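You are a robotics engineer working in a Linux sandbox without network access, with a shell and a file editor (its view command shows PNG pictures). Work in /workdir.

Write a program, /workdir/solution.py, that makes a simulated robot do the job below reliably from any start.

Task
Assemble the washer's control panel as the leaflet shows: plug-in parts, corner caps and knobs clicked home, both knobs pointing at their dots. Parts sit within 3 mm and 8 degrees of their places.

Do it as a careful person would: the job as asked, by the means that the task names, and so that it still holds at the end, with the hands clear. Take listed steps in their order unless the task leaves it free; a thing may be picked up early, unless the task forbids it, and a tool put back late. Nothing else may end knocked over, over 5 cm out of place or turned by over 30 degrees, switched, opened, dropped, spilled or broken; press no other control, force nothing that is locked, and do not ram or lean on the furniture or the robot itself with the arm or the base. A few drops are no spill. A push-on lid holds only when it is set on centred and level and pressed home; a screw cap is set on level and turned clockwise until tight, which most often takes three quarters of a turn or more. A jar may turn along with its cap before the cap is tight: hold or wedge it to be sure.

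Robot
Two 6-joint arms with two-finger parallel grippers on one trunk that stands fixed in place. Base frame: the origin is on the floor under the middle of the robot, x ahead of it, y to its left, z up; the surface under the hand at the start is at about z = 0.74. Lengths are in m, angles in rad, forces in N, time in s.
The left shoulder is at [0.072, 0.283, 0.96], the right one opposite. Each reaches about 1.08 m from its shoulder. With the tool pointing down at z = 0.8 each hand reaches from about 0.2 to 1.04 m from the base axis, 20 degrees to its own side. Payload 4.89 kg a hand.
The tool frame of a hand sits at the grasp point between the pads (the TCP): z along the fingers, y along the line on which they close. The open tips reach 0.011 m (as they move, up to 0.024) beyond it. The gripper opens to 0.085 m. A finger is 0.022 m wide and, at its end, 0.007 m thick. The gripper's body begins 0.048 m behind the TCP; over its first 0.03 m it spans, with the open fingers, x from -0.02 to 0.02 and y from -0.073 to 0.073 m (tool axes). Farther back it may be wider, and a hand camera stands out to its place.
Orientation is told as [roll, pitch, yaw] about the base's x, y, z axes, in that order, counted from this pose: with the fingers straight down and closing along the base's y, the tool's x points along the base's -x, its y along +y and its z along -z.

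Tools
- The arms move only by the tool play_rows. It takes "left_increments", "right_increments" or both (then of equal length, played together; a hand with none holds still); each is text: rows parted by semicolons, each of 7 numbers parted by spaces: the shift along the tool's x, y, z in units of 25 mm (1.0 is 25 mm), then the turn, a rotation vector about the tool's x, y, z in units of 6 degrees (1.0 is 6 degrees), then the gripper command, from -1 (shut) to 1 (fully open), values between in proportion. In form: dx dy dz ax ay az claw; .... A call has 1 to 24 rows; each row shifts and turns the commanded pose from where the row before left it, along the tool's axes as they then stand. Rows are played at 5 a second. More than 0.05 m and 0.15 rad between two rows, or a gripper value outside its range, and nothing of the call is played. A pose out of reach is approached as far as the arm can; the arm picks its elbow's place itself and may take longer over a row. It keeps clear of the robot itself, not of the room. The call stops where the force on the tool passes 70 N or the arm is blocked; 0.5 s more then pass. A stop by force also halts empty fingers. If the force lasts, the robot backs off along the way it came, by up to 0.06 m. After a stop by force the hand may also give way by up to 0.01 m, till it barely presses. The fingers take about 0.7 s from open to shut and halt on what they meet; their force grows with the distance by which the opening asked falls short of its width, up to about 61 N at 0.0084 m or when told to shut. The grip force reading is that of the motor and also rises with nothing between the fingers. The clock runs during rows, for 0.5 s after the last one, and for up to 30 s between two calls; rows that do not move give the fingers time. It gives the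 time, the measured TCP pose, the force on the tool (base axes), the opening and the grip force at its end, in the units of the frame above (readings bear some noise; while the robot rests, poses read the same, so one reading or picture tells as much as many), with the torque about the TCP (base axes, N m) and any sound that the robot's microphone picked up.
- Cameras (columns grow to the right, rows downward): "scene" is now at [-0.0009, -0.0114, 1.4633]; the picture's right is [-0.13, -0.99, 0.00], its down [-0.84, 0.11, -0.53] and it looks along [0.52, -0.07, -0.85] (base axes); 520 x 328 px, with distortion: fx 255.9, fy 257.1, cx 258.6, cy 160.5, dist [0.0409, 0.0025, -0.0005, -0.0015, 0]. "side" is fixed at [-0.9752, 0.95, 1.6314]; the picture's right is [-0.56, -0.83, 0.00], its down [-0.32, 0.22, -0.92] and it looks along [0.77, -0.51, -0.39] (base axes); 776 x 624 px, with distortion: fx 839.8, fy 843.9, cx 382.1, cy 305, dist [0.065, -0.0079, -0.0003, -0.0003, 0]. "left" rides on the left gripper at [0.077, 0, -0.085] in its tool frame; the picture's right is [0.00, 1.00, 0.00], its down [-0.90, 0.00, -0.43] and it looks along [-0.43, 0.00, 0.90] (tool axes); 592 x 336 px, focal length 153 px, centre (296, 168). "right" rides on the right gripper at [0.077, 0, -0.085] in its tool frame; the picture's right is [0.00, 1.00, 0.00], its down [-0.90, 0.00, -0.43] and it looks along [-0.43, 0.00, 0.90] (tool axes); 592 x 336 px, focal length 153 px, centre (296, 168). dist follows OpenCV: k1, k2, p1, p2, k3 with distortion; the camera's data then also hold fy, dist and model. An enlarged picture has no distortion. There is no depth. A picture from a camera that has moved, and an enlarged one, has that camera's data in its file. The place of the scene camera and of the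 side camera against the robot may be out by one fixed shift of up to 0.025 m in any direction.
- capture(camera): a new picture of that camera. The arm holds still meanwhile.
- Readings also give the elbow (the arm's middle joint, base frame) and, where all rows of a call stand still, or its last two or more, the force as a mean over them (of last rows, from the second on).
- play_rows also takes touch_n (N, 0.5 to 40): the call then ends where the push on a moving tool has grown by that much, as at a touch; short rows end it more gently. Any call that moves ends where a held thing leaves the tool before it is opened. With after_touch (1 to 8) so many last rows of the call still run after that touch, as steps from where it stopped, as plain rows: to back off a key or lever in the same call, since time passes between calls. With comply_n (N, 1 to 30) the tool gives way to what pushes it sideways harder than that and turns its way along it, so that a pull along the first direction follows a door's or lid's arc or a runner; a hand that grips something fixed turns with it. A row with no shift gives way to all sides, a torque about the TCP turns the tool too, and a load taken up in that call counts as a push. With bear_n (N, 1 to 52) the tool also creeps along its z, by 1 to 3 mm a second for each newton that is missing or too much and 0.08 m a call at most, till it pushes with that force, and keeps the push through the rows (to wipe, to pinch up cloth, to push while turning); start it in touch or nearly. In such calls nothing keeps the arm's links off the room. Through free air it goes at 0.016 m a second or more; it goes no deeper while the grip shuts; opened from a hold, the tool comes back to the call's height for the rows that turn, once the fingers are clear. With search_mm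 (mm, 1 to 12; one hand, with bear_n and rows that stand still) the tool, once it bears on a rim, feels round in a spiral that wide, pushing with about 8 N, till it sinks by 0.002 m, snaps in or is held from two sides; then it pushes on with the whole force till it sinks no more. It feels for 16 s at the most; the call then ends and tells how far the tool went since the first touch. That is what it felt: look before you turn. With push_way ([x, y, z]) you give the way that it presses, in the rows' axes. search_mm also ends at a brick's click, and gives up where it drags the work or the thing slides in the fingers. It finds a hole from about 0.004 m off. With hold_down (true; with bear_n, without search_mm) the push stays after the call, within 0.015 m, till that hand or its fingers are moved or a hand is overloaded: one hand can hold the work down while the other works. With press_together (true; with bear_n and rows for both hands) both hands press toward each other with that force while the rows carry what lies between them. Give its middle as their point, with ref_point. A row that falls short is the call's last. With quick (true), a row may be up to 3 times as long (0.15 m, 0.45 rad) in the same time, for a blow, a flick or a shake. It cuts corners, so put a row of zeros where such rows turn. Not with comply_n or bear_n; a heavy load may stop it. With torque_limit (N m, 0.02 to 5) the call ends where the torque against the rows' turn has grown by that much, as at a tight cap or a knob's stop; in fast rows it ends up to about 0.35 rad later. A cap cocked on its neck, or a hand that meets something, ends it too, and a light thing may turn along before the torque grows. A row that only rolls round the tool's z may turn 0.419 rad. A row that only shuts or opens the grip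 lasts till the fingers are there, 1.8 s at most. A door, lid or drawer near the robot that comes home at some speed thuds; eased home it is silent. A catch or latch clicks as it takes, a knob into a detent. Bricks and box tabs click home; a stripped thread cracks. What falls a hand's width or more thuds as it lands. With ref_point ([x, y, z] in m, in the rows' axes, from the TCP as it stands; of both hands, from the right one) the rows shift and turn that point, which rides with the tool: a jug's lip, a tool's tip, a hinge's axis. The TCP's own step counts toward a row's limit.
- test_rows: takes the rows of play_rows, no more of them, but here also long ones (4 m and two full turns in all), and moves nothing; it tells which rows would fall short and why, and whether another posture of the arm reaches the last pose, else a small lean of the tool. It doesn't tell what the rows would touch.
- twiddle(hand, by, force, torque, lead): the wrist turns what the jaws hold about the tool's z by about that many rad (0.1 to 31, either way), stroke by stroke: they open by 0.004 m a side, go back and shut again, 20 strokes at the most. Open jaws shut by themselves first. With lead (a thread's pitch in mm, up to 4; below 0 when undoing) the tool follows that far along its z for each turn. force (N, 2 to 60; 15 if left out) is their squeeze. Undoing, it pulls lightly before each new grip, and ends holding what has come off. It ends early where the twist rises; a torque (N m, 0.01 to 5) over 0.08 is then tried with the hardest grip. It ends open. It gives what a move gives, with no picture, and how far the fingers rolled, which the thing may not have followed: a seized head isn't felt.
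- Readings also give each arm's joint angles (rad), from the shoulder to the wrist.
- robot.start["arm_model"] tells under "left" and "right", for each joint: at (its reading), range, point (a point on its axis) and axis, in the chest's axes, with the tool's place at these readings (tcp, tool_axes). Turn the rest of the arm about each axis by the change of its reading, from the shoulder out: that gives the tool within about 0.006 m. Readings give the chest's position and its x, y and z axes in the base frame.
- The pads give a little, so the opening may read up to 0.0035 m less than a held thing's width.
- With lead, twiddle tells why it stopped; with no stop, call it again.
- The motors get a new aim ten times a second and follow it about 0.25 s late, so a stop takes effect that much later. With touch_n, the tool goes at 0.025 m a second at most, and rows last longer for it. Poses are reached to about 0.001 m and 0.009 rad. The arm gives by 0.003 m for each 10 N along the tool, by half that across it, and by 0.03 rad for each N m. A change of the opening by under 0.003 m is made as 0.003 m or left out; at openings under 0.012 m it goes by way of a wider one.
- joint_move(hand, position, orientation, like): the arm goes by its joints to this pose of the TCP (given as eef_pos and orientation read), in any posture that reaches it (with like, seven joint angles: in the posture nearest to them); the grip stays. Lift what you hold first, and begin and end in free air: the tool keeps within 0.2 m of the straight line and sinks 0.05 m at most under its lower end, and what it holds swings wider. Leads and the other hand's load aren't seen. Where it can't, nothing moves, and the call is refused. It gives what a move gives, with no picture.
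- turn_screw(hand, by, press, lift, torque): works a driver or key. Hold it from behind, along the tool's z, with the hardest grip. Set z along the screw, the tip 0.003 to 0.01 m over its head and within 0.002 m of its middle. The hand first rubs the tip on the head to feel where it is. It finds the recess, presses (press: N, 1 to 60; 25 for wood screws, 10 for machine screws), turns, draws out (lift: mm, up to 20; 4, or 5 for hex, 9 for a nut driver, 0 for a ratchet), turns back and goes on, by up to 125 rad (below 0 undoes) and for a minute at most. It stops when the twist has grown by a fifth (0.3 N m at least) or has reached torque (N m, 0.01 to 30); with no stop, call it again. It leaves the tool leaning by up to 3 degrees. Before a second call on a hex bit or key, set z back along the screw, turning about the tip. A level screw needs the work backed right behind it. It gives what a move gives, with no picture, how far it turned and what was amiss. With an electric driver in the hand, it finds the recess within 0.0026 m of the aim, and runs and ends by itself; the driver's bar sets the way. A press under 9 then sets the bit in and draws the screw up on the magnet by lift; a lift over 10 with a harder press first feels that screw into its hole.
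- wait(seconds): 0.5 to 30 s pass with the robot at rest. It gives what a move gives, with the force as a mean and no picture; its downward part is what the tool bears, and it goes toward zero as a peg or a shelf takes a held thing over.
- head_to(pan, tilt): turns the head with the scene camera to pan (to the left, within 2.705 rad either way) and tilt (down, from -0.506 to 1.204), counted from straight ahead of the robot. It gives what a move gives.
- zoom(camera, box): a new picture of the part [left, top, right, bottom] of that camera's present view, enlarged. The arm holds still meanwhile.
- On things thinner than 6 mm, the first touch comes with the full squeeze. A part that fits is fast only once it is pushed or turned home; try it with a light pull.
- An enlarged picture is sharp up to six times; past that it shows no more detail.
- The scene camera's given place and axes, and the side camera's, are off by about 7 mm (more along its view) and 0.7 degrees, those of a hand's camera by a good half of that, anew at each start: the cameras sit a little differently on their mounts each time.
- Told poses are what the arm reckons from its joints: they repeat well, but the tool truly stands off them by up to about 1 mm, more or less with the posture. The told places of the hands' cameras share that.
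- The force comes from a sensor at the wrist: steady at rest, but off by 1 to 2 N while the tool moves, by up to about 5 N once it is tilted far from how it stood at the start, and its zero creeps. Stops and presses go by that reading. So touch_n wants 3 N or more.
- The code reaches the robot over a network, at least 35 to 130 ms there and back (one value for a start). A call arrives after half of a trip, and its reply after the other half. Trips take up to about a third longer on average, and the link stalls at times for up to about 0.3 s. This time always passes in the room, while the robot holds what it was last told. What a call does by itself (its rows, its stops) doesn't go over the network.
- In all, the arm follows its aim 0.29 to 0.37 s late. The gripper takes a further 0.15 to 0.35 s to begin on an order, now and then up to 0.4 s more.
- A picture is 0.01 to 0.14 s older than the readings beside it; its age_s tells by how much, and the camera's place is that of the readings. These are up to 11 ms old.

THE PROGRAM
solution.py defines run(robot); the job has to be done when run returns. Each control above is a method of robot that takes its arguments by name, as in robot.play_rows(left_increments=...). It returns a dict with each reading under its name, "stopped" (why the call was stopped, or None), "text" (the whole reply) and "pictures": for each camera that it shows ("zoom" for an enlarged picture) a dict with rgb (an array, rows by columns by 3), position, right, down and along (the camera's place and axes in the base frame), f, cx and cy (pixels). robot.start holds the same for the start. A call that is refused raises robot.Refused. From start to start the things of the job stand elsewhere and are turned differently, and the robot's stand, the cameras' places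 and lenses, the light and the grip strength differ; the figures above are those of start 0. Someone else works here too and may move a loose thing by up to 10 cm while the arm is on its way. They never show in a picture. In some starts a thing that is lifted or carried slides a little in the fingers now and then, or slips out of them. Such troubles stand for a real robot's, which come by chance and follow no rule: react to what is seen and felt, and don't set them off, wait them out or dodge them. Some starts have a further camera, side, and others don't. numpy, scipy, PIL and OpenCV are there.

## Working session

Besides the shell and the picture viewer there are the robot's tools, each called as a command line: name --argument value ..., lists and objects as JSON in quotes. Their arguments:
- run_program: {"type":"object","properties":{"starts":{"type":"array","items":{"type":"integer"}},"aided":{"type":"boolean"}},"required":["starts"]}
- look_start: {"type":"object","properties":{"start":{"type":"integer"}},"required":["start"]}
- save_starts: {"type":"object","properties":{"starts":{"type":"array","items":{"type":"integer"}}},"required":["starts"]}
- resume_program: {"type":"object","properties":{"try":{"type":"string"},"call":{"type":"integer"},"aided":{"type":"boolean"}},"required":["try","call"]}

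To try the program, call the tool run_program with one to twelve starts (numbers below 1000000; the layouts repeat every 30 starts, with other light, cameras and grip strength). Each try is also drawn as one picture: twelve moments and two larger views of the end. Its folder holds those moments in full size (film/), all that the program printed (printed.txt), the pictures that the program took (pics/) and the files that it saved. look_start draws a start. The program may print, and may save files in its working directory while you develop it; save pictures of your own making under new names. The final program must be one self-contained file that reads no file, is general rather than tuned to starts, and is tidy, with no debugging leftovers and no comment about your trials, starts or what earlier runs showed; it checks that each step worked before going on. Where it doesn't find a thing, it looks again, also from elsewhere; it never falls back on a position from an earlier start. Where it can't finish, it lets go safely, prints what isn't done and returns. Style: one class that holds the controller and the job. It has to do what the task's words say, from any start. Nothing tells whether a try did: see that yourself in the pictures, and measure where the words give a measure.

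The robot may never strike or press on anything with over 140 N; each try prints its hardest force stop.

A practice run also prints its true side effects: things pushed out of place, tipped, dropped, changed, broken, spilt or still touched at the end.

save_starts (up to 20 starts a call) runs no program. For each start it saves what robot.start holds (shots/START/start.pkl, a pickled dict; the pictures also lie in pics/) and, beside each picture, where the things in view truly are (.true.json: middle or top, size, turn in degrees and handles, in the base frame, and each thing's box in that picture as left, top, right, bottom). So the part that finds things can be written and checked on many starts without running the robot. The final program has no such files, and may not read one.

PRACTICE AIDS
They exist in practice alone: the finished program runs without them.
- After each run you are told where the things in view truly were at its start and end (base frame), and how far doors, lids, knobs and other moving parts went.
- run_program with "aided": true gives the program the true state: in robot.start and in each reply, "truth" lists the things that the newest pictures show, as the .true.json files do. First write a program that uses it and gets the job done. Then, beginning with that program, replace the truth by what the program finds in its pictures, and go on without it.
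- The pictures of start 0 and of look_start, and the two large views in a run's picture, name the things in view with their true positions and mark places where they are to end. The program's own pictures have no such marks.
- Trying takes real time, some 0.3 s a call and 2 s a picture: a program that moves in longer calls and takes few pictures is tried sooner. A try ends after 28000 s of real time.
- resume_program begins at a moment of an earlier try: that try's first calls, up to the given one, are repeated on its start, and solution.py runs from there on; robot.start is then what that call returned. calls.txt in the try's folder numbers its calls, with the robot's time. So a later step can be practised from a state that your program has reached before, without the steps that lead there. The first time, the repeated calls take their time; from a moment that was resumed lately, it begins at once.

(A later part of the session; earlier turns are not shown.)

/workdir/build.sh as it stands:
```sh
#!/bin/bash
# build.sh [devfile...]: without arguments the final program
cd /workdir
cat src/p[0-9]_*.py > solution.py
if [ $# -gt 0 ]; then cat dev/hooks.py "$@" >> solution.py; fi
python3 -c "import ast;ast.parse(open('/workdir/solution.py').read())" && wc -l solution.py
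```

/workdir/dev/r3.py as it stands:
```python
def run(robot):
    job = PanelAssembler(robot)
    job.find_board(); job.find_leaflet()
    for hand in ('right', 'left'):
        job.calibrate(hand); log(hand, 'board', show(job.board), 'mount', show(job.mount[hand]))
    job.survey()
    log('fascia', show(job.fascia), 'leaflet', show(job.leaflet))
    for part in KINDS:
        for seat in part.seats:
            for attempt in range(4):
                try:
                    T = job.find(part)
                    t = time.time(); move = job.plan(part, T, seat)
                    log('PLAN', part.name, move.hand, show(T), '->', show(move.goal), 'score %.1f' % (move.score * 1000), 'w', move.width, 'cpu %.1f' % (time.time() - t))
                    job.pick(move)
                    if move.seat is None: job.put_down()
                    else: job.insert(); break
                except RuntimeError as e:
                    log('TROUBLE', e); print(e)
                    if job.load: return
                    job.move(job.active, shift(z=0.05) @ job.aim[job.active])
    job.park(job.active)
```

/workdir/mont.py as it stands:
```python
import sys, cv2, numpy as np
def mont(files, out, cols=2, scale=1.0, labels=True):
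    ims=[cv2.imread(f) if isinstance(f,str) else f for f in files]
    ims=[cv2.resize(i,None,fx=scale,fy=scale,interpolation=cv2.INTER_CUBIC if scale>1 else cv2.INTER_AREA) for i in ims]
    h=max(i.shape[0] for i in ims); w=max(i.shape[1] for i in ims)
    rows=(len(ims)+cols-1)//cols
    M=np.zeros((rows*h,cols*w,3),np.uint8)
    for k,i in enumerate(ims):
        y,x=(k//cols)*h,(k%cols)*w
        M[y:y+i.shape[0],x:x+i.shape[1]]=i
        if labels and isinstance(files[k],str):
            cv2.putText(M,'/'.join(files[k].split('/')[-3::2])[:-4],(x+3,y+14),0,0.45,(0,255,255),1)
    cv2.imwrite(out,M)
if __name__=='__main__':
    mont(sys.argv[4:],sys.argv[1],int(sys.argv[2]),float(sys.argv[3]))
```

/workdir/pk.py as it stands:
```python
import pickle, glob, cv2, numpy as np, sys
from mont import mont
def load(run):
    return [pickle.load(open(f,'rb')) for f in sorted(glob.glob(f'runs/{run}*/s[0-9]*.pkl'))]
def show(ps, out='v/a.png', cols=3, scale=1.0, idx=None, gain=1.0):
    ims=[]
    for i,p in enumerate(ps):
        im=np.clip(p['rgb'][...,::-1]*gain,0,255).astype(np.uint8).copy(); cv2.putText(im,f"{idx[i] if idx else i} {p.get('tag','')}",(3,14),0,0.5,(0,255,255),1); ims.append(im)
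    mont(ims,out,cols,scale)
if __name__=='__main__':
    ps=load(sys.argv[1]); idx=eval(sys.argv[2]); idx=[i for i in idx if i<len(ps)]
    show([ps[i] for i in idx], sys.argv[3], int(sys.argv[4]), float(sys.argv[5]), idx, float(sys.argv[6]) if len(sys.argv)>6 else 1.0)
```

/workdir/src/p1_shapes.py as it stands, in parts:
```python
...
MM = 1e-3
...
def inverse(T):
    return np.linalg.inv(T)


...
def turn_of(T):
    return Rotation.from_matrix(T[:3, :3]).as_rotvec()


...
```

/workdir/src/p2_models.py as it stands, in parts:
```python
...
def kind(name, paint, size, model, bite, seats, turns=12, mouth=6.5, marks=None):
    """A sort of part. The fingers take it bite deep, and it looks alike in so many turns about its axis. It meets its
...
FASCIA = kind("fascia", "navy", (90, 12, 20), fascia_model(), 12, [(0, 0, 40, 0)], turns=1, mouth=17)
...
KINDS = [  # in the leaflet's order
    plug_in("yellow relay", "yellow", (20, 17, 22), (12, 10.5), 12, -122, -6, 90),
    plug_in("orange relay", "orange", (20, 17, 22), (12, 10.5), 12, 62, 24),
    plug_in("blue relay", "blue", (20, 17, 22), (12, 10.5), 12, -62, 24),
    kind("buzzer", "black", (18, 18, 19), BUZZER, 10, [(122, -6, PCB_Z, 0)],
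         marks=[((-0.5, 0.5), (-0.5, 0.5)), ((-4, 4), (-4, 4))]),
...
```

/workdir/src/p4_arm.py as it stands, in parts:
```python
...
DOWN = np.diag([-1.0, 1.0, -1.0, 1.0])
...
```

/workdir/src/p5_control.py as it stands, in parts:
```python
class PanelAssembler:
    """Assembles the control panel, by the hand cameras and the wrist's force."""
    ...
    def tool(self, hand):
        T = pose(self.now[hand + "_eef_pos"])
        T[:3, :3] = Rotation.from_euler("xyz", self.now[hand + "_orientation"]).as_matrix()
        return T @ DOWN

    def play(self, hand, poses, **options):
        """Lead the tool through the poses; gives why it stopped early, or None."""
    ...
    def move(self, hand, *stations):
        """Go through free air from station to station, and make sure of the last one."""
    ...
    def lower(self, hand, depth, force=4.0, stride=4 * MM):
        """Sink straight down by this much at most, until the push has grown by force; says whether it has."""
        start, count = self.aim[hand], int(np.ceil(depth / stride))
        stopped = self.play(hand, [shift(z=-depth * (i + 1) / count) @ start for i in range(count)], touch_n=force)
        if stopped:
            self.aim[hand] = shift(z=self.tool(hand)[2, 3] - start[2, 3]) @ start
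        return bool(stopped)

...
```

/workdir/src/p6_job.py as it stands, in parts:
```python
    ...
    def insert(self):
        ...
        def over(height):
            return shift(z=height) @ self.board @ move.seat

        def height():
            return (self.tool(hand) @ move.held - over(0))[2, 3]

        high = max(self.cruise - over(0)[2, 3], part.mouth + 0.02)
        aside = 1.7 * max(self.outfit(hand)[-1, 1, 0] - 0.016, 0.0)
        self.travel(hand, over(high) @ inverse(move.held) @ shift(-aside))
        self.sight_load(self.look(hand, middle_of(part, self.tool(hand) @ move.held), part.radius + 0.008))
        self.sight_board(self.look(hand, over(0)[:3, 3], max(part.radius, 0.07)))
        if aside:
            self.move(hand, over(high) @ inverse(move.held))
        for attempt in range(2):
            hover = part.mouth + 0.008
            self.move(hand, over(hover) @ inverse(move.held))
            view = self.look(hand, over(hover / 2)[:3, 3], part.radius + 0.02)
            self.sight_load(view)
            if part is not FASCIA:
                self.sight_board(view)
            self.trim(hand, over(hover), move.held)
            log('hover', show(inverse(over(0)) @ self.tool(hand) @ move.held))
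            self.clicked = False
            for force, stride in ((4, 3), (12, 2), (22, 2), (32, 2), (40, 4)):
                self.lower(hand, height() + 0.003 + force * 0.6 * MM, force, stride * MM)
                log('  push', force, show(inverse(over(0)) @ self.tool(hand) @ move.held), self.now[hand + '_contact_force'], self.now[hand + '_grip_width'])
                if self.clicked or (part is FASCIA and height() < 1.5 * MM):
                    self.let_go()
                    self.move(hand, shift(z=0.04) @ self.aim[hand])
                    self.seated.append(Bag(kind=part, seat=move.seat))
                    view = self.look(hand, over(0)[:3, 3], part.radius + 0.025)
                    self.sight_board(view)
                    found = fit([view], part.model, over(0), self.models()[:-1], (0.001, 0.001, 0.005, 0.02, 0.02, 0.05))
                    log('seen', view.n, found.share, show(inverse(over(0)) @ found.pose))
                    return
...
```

View /workdir/v/a.png

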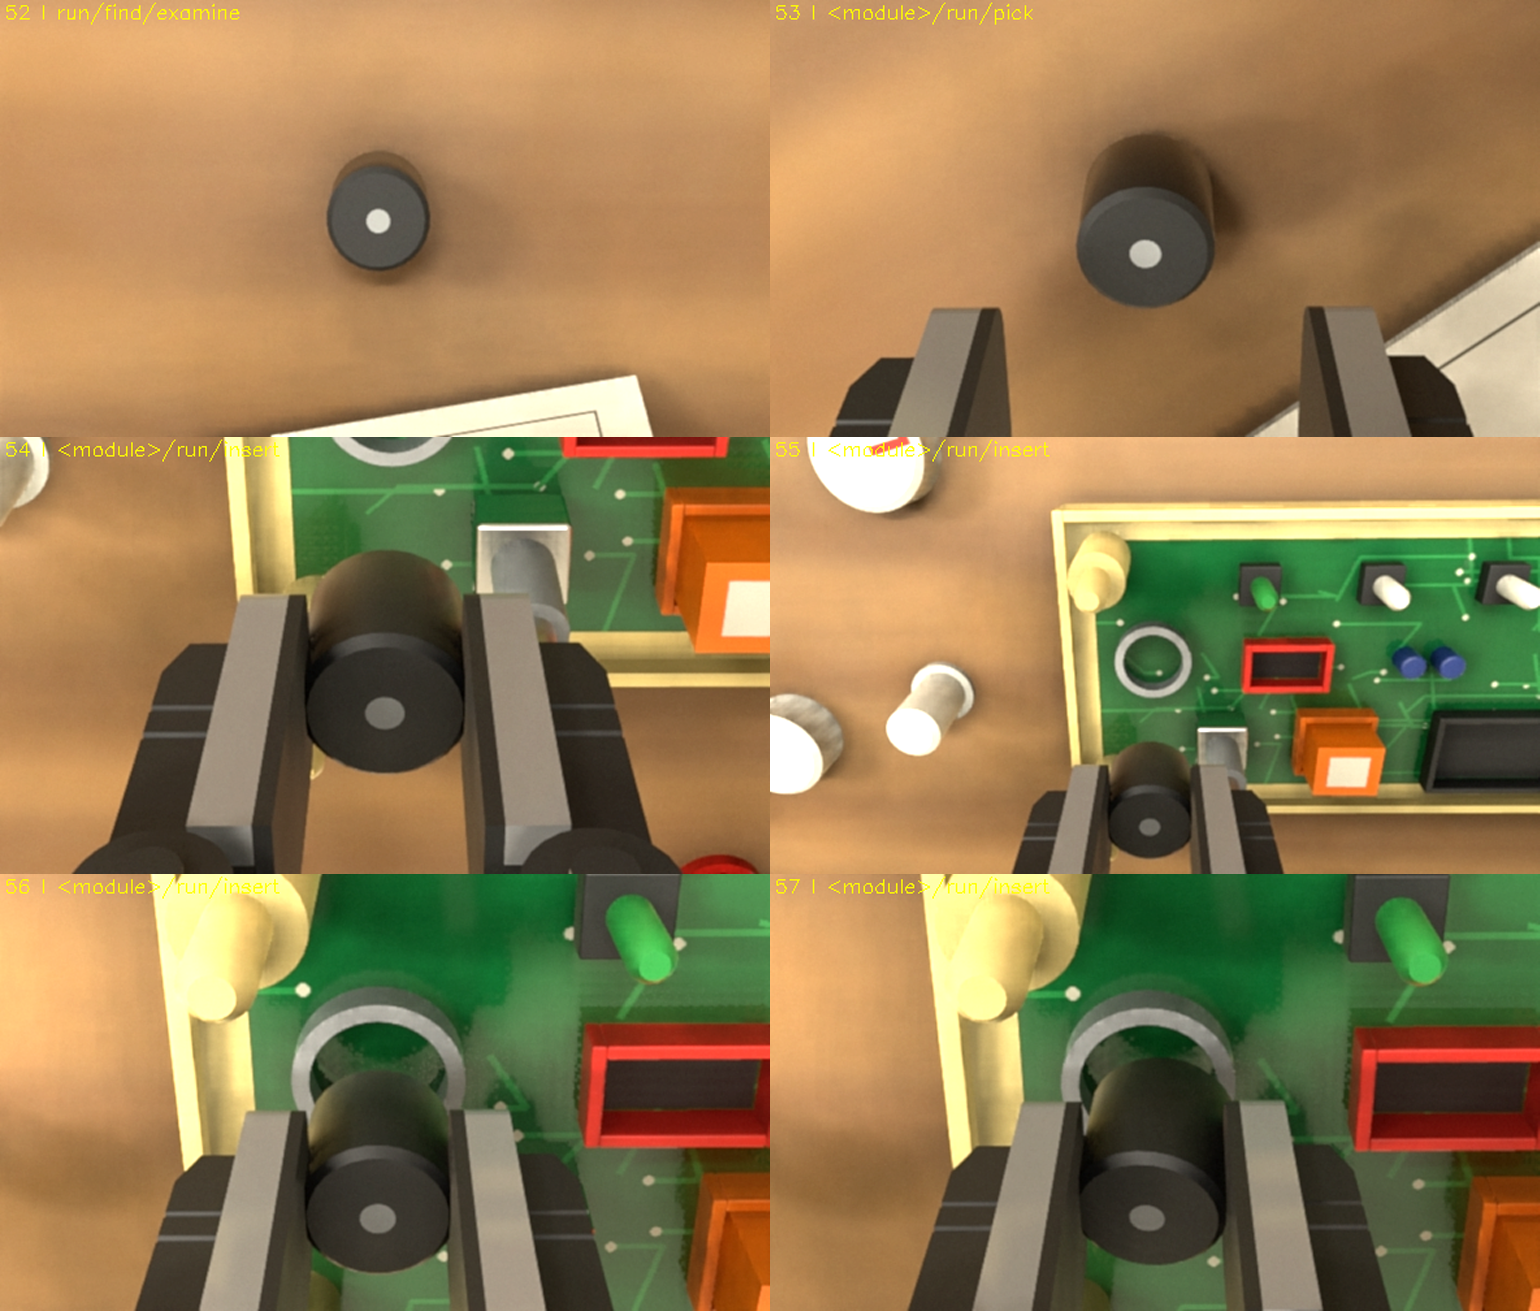

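```bash
cd /workdir && cat > dev/hooks.py <<'E'


# ---- development hooks (never part of the final program)
import pickle, sys, time, traceback
_look = PanelAssembler.look
_count = [0]
_calls = [0]
_job = [None]
class _Counting:
    def __init__(self, robot): self._r = robot
    def __getattr__(self, name):
        f = getattr(self._r, name)
        if name in ('start', 'Refused'): return f
        def call(*a, **k):
            _calls[0] += 1
            r = f(*a, **k)
            j = _job[0]
            if name == 'play_rows' and j is not None:
                hand = 'left' if 'left_increments' in k else 'right'
                with open('motion.txt', 'a') as o:
                    A = j.aim[hand] @ DOWN
                    print(_calls[0], r['clock'], hand, *np.round(A[:3, 3], 5), *np.round(Rotation.from_matrix(A[:3, :3]).as_euler('xyz'), 4), *r[hand + '_eef_pos'], *r[hand + '_orientation'],
                          *r[hand + '_contact_force'], r[hand + '_grip_width'], int(bool(r['stopped'])), file=o)
            return r
        return call
def _named(x):
    if isinstance(x, Bag) and 'kind' in vars(x): return Bag(**{**vars(x), 'kind': x.kind.name})
    if isinstance(x, list): return [_named(y) for y in x]
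    return x
def _unnamed(x):
    if isinstance(x, Bag) and 'kind' in vars(x): return Bag(**{**vars(x), 'kind': next(k for k in KINDS if k.name == x.kind)})
    if isinstance(x, list): return [_unnamed(y) for y in x]
    return x
def restore(robot, folder, n):
    """The job as it stood at view n of an earlier try."""
    job = PanelAssembler.__new__(PanelAssembler)
    d = pickle.load(open('/workdir/runs/%s/v%03d.pkl' % (folder, n), 'rb'))
    vars(job).update({k: _unnamed(v) for k, v in d['state'].items()})
    job.robot = _Counting(robot); _job[0] = job; _calls[0] = d['call']; _count[0] = n + 1
    return job
def _saving_look(self, hand, *a, **k):
    view = _look(self, hand, *a, **k)
    view.n = _count[0]
    caller = '/'.join(f.name for f in traceback.extract_stack()[-4:-1])
    state = {k: _named(v) for k, v in vars(self).items() if k != 'robot'}
    state['now'] = {k: v for k, v in self.now.items() if k != 'pictures'}
    pickle.dump(dict(rgb=view.rgb.astype(np.uint8), camera=view.camera, tool=view.tool, f=view.f, centre=view.centre, hand=hand,
                     width=self.now[hand + '_grip_width'], tag=caller, board=self.board, leaflet=self.leaflet, clock=self.now['clock'],
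                     load=self.load and (self.load.kind.name, self.load.held), seated=[(p.kind.name, p.seat) for p in self.seated],
                     state=state, call=_calls[0]),
                open('v%03d.pkl' % _count[0], 'wb'))
    _count[0] += 1
    return view
PanelAssembler.look = _saving_look
def show(T):
    return '%s %s' % (np.round(T[:3, 3] * 1000, 1), np.round(np.degrees(turn_of(T)), 1))
_init = PanelAssembler.__init__
def _init2(self, robot):
    _job[0] = self; _init(self, _Counting(robot))
PanelAssembler.__init__ = _init2
def log(*a):
    with open('log.txt', 'a') as f: print('%6.1f c%d' % (_job[0].now['clock'], _calls[0]), *a, file=f)
E
python3 - <<'E'
s=open('/workdir/src/p6_job.py').read()
old=s[s.index("            for force, stride in ((4, 3), (12, 2)"):s.index("                if self.clicked or (part is FASCIA")]
new='''            for force, stride in ((4, 3), (12, 2), (0, 0), (22, 2), (32, 2), (40, 4)):
                before = height()
                if force:
                    self.lower(hand, height() + 0.003 + force * 0.6 * MM, force, stride * MM)
                elif sunk < 0.3 * MM:
                    self.play(hand, [self.aim[hand]] * 2, bear_n=12, search_mm=3)
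                    log('  search', [l for l in self.now['text'].split('\\n') if not l.startswith(('right_', 'left_', 'chest', 'head', 'clock'))], self.now[hand + '_contact_force'], show(inverse(self.aim[hand]) @ self.tool(hand)))
                    self.play(hand, [self.aim[hand]] * 2)
                    log('  after', self.now[hand + '_contact_force'], show(inverse(self.aim[hand]) @ self.tool(hand)))
                sunk = before - height()
                log('  push', force, show(inverse(over(0)) @ self.tool(hand) @ move.held), self.now[hand + '_contact_force'], self.now[hand + '_grip_width'])
'''
s=s.replace(old,new).replace("for attempt in range(2):\n            hover","for attempt in range(1):\n            hover")
open('/workdir/src/p6_job.py','w').write(s)
E
./build.sh dev/r3.py
```

```text
1234 solution.py
```

run_program --starts '[11]'

```text
start 11: the program ran to its end; ended at 197 s after 99 calls; force stops 0; side effects: none; picture: runs/013_start11/film.png
truly, at the start (base frame, m): control board middle [0.67, -0.1, 0.768], turned -90.0 degrees; power button middle [0.79, -0.149, 0.756], turned -24.0 degrees; programme button middle [0.625, -0.421, 0.756], turned -168.0 degrees; programme button middle [0.681, -0.293, 0.756], turned -4.0 degrees; programme button middle [0.721, -0.399, 0.756], turned 109.0 degrees; programme button middle [0.735, -0.45, 0.756], turned -53.0 degrees; start button middle [0.581, -0.36, 0.756], turned 153.0 degrees; panel fascia middle [0.505, -0.076, 0.75], turned -97.0 degrees; motor relay middle [0.718, 0.208, 0.748], turned -39.0 degrees; pump relay middle [0.786, 0.236, 0.748], turned 114.0 degrees; valve relay middle [0.574, 0.324, 0.748], turned 30.0 degrees; fuse carrier middle [0.669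, 0.291, 0.745], turned -74.0 degrees; display module middle [0.653, 0.372, 0.752], turned -55.0 degrees; corner cap middle [0.724, 0.121, 0.748], turned -75.0 degrees; corner cap middle [0.631, 0.118, 0.748], turned 117.0 degrees; corner cap middle [0.442, 0.135, 0.748], turned 160.0 degrees
truly, at the end (base frame, m): control board middle [0.674, -0.099, 0.768], turned -91.0 degrees; power button middle [0.79, -0.149, 0.756], turned -24.0 degrees; programme button middle [0.625, -0.421, 0.756], turned -168.0 degrees; programme button middle [0.681, -0.293, 0.756], turned -4.0 degrees; programme button middle [0.721, -0.399, 0.756], turned 109.0 degrees; programme button middle [0.735, -0.45, 0.756], turned -53.0 degrees; start button middle [0.581, -0.36, 0.756], turned 153.0 degrees; panel fascia middle [0.505, -0.076, 0.75], turned -97.0 degrees; motor relay middle [0.718, 0.208, 0.748], turned -39.0 degrees; pump relay middle [0.866, 0.142, 0.751], turned -77.0 degrees; valve relay middle [0.671, 0.023, 0.763], turned 90.0 degrees; fuse carrier middle [0.669, 0.291, 0.745], turned -74.0 degrees; display module middle [0.653, 0.372, 0.752], turned -55.0 degrees; round buzzer middle [0.794, 0.005, 0.749], turned 119.0 degrees; corner cap middle [0.724, 0.121, 0.748], turned -75.0 degrees; corner cap middle [0.631, 0.118, 0.748], turned 117.0 degrees
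the board is no longer where it was
the left arm did not get there (stopped in row 24 (left hand): the held thing left the tool; the commanded pose is now the measured one)
```

```bash
cd /workdir && cut -c1-900 runs/013_start11/log.txt | grep -v examine | tail -32; tail -12 runs/013_start11/motion.txt
```

```text
 123.6 c58 put True [ 0.4  0.1 -0.4] [-0.   0.1 -0.2] 0.0201 [-1.3, 0.7, 1.1]
 131.2 c63   mark 23 0.97 0.303
 131.2 c63 PLAN yellow relay left [575.2 325.4 740. ] [ 0.   0.  29.4] -> [663.6  23.3 752.3] [0. 0. 0.] score 10.1 w 0.017 cpu 0.1
 135.0 c65 pick 24 0.79 243 [0.6 0.  0. ] [ 0.   0.  -0.2]
 141.8 c69 gripped 0.0168 50.8 [0.6, -0.1, 0.5]
 145.0 c71 load 25 0.64 259 [-2.5 -0.1 -0. ] [ 0.2 -0.4 -0.4] free z 0.78 -1.3
 145.0 c72 board 26 0.8 1345 [0.2 0.4 0. ] [ 0.  0. -0.]
 146.7 c74 load 27 0.75 222 [-0.1  0.1  0. ] [-0.1  0.3  0.4] free z 0.79 -1.0
 146.7 c74 board 27 0.66 589 [-0.1 -0.   0. ] [ 0.  0. -0.]
 148.1 c75 hover [ 0.6  0.1 14.5] [0.1 0.2 0.3]
 149.6 c76     ~ None stopped in row 5 (left hand): TOUCH
 149.6 c76   push 4 [1.7 0.4 9.4] [0.1 0.2 0.3] [0.4, 0.0, 0.9] 0.0168
 151.1 c77     ~ None stopped in row 5 (left hand): TOUCH
 151.1 c77   push 12 [1.6 0.4 9.4] [0.1 0.2 0.3] [0.2, 0.1, 1.1] 0.0168
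 159.0 c78     ~ None stopped in row 2 (left hand): it sank and bears again, or is held from two sides; the commanded pose is now th
 159.0 c78   search ["left joints allow a turn about the tool's z of: [3.316, -2.618]", 'the left tool went since the first touch: [0.003, -0.0005, -0.0015]', 'stopped in row 2 (left hand): it sank and bears again, or is held from two sides; the commanded pose is now the measured one'] [0.8, 0.1, 0.6] [-3.6 -0.1  1.5] [-0.7  0.2  0.1]
 160.2 c79   after [0.2, 0.4, 0.0] [-3.6 -0.1  1.5] [-0.7  0.3  0.1]
 160.2 c79   push 0 [4.2 0.5 7.9] [ 1.1  0.6 -0.2] [0.2, 0.4, 0.0] 0.0168
 162.3 c80     ~ None stopped in row 7 (left hand): TOUCH
 162.3 c80   push 22 [4.3 0.5 6.6] [ 1.1  0.6 -0.2] [0.6, -0.3, -0.6] 0.0168
 165.0 c81     ~ None stopped in row 10 (left hand): the force on the tool changed by as much as was asked; the commanded pose now l
 165.0 c81   push 32 [4.4 0.5 5.2] [ 1.2  0.7 -0.2] [0.8, -0.3, -0.2] 0.0168
 167.1 c82     ~ snap stopped in row 7 (left hand): TOUCH
 167.1 c82   push 40 [4.3 0.6 1.6] [ 0.9  0.4 -0.1] [-0.5, 0.4, 1.7] 0.0168
 171.1 c86 board 28 0.11 784 [-0.9  1.1  0. ] [0.  0.  0.1]
 171.1 c86 TROUBLE the board is no longer where it was
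 182.3 c92   mark 31 0.88 0.394
 182.3 c92 PLAN yellow relay left [775.6 232.6 748.5] [56.  86.7 86.7] -> [785.6 237.1 740. ] [  0.    0.  -35.7] score 13.9 w 0.02 cpu 0.0
 184.8 c94 pick 32 0.85 272 [-0.1  0.   1. ] [0.  0.4 0. ]
 191.7 c98 gripped 0.0201 50.9 [-0.6, 0.2, 0.4]
 197.3 c99     ~ None stopped in row 24 (left hand): the held thing left the tool; the commanded pose is now the measured one
 197.3 c99 TROUBLE the left arm did not get there (stopped in row 24 (left hand): the held thing left the tool; the commanded pose is now the measured one)
83 168.7 left 0.66715 0.02324 0.788 0.0074 0.0073 -0.0047 0.6706 0.0233 0.788 0.016 0.009 -0.007 0.8 -0.3 0.1 0.0238 0
84 169.9 left 0.66715 0.02324 0.828 0.0074 0.0073 -0.0047 0.6709 0.0224 0.8281 0.016 0.009 -0.007 0.3 0.0 -0.3 0.0238 0
85 171.1 left 0.66715 0.02324 0.828 0.0074 0.0073 -0.0047 0.6671 0.0235 0.8278 0.016 0.009 -0.007 0.5 -0.2 -0.1 0.0238 0
87 172.6 left 0.66715 0.02324 0.878 0.0074 0.0073 -0.0047 0.6674 0.0233 0.8779 0.016 0.009 -0.007 0.7 0.1 -0.8 0.0238 0
88 175.2 left 0.81781 0.23736 0.88219 0.0 0.0 -0.0 0.8174 0.2381 0.8816 0.002 0.002 0.002 0.6 0.3 0.2 0.0238 0
91 182.3 left 0.81511 0.25031 0.83123 0.0 0.0 -2.718 0.8146 0.2506 0.8311 0.0 -0.002 -2.719 0.6 0.0 0.5 0.0238 0
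93 184.8 left 0.79933 0.24331 0.80433 0.0 -0.6109 -2.7181 0.7993 0.2436 0.8041 -0.005 -0.613 -2.717 -0.6 0.4 0.1 0.0337 0
95 186.1 left 0.80017 0.24378 0.80433 0.0 -0.6109 -2.7119 0.8002 0.2444 0.8044 -0.006 -0.611 -2.709 -0.4 0.3 -0.3 0.0337 0
96 187.3 left 0.80017 0.24278 0.80433 0.0097 -0.6145 -2.7175 0.8 0.2435 0.8044 0.005 -0.616 -2.716 -0.5 0.2 -0.3 0.0337 0
97 189.9 left 0.80017 0.24278 0.76933 0.0097 -0.6145 -2.7175 0.7992 0.2428 0.7693 0.003 -0.616 -2.716 -0.6 0.5 0.1 0.0337 0
98 191.7 left 0.80017 0.24278 0.76933 0.0097 -0.6145 -2.7175 0.7992 0.243 0.7693 0.003 -0.616 -2.716 -0.6 0.2 0.4 0.0201 0
99 197.3 left 0.79816 0.25228 0.8528 -0.5538 0.747 0.1522 0.798 0.2526 0.8528 -0.548 0.752 0.157 -1.4 0.8 -0.5 0.0 1
```

```bash
cd /workdir && awk '{printf "%s %s %s aim %.1f %.1f %.1f  d %.1f %.1f %.1f  rot %.2f %.2f %.2f drot %.2f %.2f %.2f F %s %s %s w %s s %s\n",$1,$2,$3,$4*1000,$5*1000,$6*1000,($10-$4)*1000,($11-$5)*1000,($12-$6)*1000,$7*57.3,$8*57.3,$9*57.3,($13-$7)*57.3,($14-$8)*57.3,($15-$9)*57.3,$16,$17,$18,$19,$20}' runs/013_start11/motion.txt | tail -45
```

```text
36 83.4 left aim 400.0 503.9 1070.0  d -0.2 0.5 -0.7  rot 0.00 0.00 36.36 drot 0.00 0.00 0.14 F 0.5 -0.3 -0.2 w 0.0851 s 0
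37 87.2 right aim 739.3 -98.7 1065.8  d -0.1 0.8 1.1  rot 0.00 0.00 0.00 drot 0.00 -0.11 0.11 F 0.0 0.1 -0.1 w 0.0851 s 0
39 90.2 right aim 459.3 -98.7 1065.8  d 0.3 0.1 1.5  rot 0.00 0.00 0.00 drot 0.11 0.00 0.11 F 0.3 0.3 -0.1 w 0.0851 s 0
41 93.6 right aim 459.3 -468.7 1065.8  d 0.6 0.2 1.3  rot 0.00 0.00 0.00 drot 0.00 -0.29 0.34 F -0.1 0.2 0.3 w 0.0851 s 0
43 96.6 right aim 739.3 -468.7 1065.8  d 1.0 1.2 1.0  rot 0.00 0.00 -0.00 drot 0.17 0.00 0.11 F -0.2 -0.1 0.1 w 0.0851 s 0
45 99.8 right aim 400.0 -504.1 1070.0  d 0.8 0.5 1.4  rot 0.00 0.00 -36.37 drot 0.29 0.00 0.04 F 0.4 0.2 0.0 w 0.0851 s 0
46 102.7 left aim 605.8 325.3 882.2  d -0.4 0.3 -0.2  rot 0.00 0.00 0.00 drot 0.23 -0.11 0.11 F -0.2 0.2 0.0 w 0.0851 s 0
49 106.5 left aim 546.4 308.9 831.2  d -0.0 0.4 0.3  rot 0.00 0.00 29.70 drot 0.00 0.00 -0.19 F 0.6 0.0 0.3 w 0.0851 s 0
51 109.1 left aim 561.2 317.7 804.3  d -0.6 0.8 0.3  rot -0.00 -35.00 29.49 drot 0.00 0.11 -0.15 F 1.4 -0.3 0.5 w 0.0343 s 0
53 110.4 left aim 560.4 317.4 804.3  d 0.2 1.1 0.1  rot -0.00 -35.00 29.45 drot 0.00 0.11 -0.11 F 1.5 -0.5 0.7 w 0.0343 s 0
54 111.6 left aim 560.4 316.4 804.3  d 0.3 1.0 -0.3  rot -0.00 -35.00 29.45 drot 0.00 0.11 -0.11 F 1.3 -0.2 0.4 w 0.0343 s 0
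55 114.2 left aim 560.4 316.4 769.3  d 0.4 0.8 -0.0  rot -0.00 -35.00 29.45 drot 0.00 0.11 -0.11 F 1.3 -0.1 0.0 w 0.0343 s 0
56 116.0 left aim 560.4 316.4 769.3  d 0.4 0.8 -0.0  rot -0.00 -35.00 29.45 drot 0.00 0.11 -0.11 F 1.4 -0.2 0.5 w 0.0201 s 0
57 121.4 left aim 564.0 343.2 785.8  d 0.3 0.5 0.0  rot -0.20 55.11 119.33 drot 0.20 0.01 -0.03 F -1.1 0.4 0.5 w 0.0201 s 0
58 123.6 left aim 564.0 343.2 761.8  d 0.4 0.4 3.6  rot -0.20 55.11 119.33 drot 0.20 0.01 -0.03 F -1.3 0.7 1.1 w 0.0201 s 1
59 125.2 left aim 564.0 343.2 765.4  d 0.4 0.4 0.0  rot -0.20 55.11 119.33 drot 0.20 -0.10 -0.03 F -1.2 0.5 0.8 w 0.0297 s 0
60 126.3 left aim 564.0 343.2 805.4  d 0.3 0.4 -0.2  rot -0.20 55.11 119.33 drot -0.20 0.01 -0.20 F -1.1 0.3 -0.5 w 0.0297 s 0
61 131.2 left aim 605.6 325.1 881.2  d 0.6 -0.1 0.2  rot 0.00 0.00 0.00 drot 0.00 -0.11 -0.11 F 0.0 0.2 -0.3 w 0.0297 s 0
64 135.0 left aim 575.2 325.4 809.5  d -0.2 0.6 -0.4  rot 0.00 0.00 29.39 drot 0.11 0.00 0.17 F 0.2 -0.1 0.5 w 0.0297 s 0
66 136.3 left aim 575.7 325.7 809.5  d 0.8 -0.0 -0.1  rot 0.00 0.00 29.21 drot 0.11 -0.11 -0.21 F 0.6 -0.1 0.3 w 0.0297 s 0
67 137.5 left aim 574.7 325.7 809.5  d 0.6 0.2 -0.1  rot 0.00 0.00 29.21 drot 0.11 -0.11 -0.21 F 0.6 -0.1 0.1 w 0.0297 s 0
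68 140.0 left aim 574.7 325.7 774.5  d 0.1 0.3 -0.4  rot 0.00 0.00 29.21 drot 0.11 0.00 -0.21 F 0.9 -0.3 0.6 w 0.0297 s 0
69 141.8 left aim 574.7 325.7 774.5  d -0.0 0.3 -0.5  rot 0.00 0.00 29.21 drot 0.11 -0.11 -0.21 F 0.6 -0.1 0.5 w 0.0168 s 0
70 145.0 left aim 662.9 23.2 854.1  d 0.3 0.1 -0.3  rot 0.11 0.00 -0.20 drot 0.11 -0.17 0.20 F 0.6 0.1 0.0 w 0.0168 s 0
73 146.7 left aim 666.1 23.2 800.9  d -0.6 -0.0 -0.2  rot -0.08 0.42 0.22 drot -0.21 -0.13 -0.22 F -0.3 0.0 0.3 w 0.0168 s 0
75 148.1 left aim 667.1 23.2 800.9  d -0.4 -0.0 0.0  rot 0.42 0.42 -0.27 drot -0.25 -0.13 0.27 F 0.0 0.4 0.3 w 0.0168 s 0
76 149.6 left aim 667.1 23.2 781.0  d 0.8 0.3 14.8  rot 0.42 0.42 -0.27 drot -0.25 -0.13 0.27 F 0.4 0.0 0.9 w 0.0168 s 1
77 151.1 left aim 667.1 23.2 776.2  d 0.6 0.3 19.6  rot 0.42 0.42 -0.27 drot -0.25 -0.13 0.27 F 0.2 0.1 1.1 w 0.0168 s 1
78 159.0 left aim 667.1 23.2 795.8  d 3.5 -0.1 -1.5  rot 0.42 0.42 -0.27 drot 0.66 0.21 -0.13 F 0.8 0.1 0.6 w 0.0168 s 1
79 160.2 left aim 667.1 23.2 795.8  d 3.5 -0.1 -1.5  rot 0.42 0.42 -0.27 drot 0.66 0.27 -0.13 F 0.2 0.4 0.0 w 0.0168 s 0
80 162.3 left aim 667.1 23.2 771.7  d 3.6 -0.1 21.3  rot 0.42 0.42 -0.27 drot 0.66 0.27 -0.13 F 0.6 -0.3 -0.6 w 0.0168 s 1
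81 165.0 left aim 667.1 23.2 764.2  d 3.8 -0.2 27.4  rot 0.42 0.42 -0.27 drot 0.78 0.38 -0.13 F 0.8 -0.3 -0.2 w 0.0168 s 1
82 167.1 left aim 667.1 23.2 759.4  d 3.5 0.1 28.6  rot 0.42 0.42 -0.27 drot 0.49 0.10 -0.13 F -0.5 0.4 1.7 w 0.0168 s 1
83 168.7 left aim 667.1 23.2 788.0  d 3.4 0.1 0.0  rot 0.42 0.42 -0.27 drot 0.49 0.10 -0.13 F 0.8 -0.3 0.1 w 0.0238 s 0
84 169.9 left aim 667.1 23.2 828.0  d 3.8 -0.8 0.1  rot 0.42 0.42 -0.27 drot 0.49 0.10 -0.13 F 0.3 0.0 -0.3 w 0.0238 s 0
85 171.1 left aim 667.1 23.2 828.0  d -0.0 0.3 -0.2  rot 0.42 0.42 -0.27 drot 0.49 0.10 -0.13 F 0.5 -0.2 -0.1 w 0.0238 s 0
87 172.6 left aim 667.1 23.2 878.0  d 0.2 0.1 -0.1  rot 0.42 0.42 -0.27 drot 0.49 0.10 -0.13 F 0.7 0.1 -0.8 w 0.0238 s 0
88 175.2 left aim 817.8 237.4 882.2  d -0.4 0.7 -0.6  rot 0.00 0.00 -0.00 drot 0.11 0.11 0.11 F 0.6 0.3 0.2 w 0.0238 s 0
91 182.3 left aim 815.1 250.3 831.2  d -0.5 0.3 -0.1  rot 0.00 0.00 -155.74 drot 0.00 -0.11 -0.06 F 0.6 0.0 0.5 w 0.0238 s 0
93 184.8 left aim 799.3 243.3 804.3  d -0.0 0.3 -0.2  rot 0.00 -35.00 -155.75 drot -0.29 -0.12 0.06 F -0.6 0.4 0.1 w 0.0337 s 0
95 186.1 left aim 800.2 243.8 804.3  d 0.0 0.6 0.1  rot 0.00 -35.00 -155.39 drot -0.34 -0.01 0.17 F -0.4 0.3 -0.3 w 0.0337 s 0
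96 187.3 left aim 800.2 242.8 804.3  d -0.2 0.7 0.1  rot 0.56 -35.21 -155.71 drot -0.27 -0.09 0.09 F -0.5 0.2 -0.3 w 0.0337 s 0
97 189.9 left aim 800.2 242.8 769.3  d -1.0 0.0 -0.0  rot 0.56 -35.21 -155.71 drot -0.38 -0.09 0.09 F -0.6 0.5 0.1 w 0.0337 s 0
98 191.7 left aim 800.2 242.8 769.3  d -1.0 0.2 -0.0  rot 0.56 -35.21 -155.71 drot -0.38 -0.09 0.09 F -0.6 0.2 0.4 w 0.0201 s 0
99 197.3 left aim 798.2 252.3 852.8  d -0.2 0.3 0.0  rot -31.73 42.80 8.72 drot 0.33 0.29 0.28 F -1.4 0.8 -0.5 w 0.0 s 1
```

```bash
cd /workdir
cat > /tmp/a.py <<'E'
exec(open('/workdir/dv.py').read())
import glob
from PIL import Image
fs=[]
for s in range(0,30,2):
    f=glob.glob(f'/workdir/shots/{s}/pics/*side.png')
    if f: fs.append(f[0])
print(len(fs))
ims=[cv2.imread(f) for f in fs[:9]]
mont(ims,'/workdir/v/a.png',3,0.6)
E
python3 /tmp/a.py
```

```text
9
```

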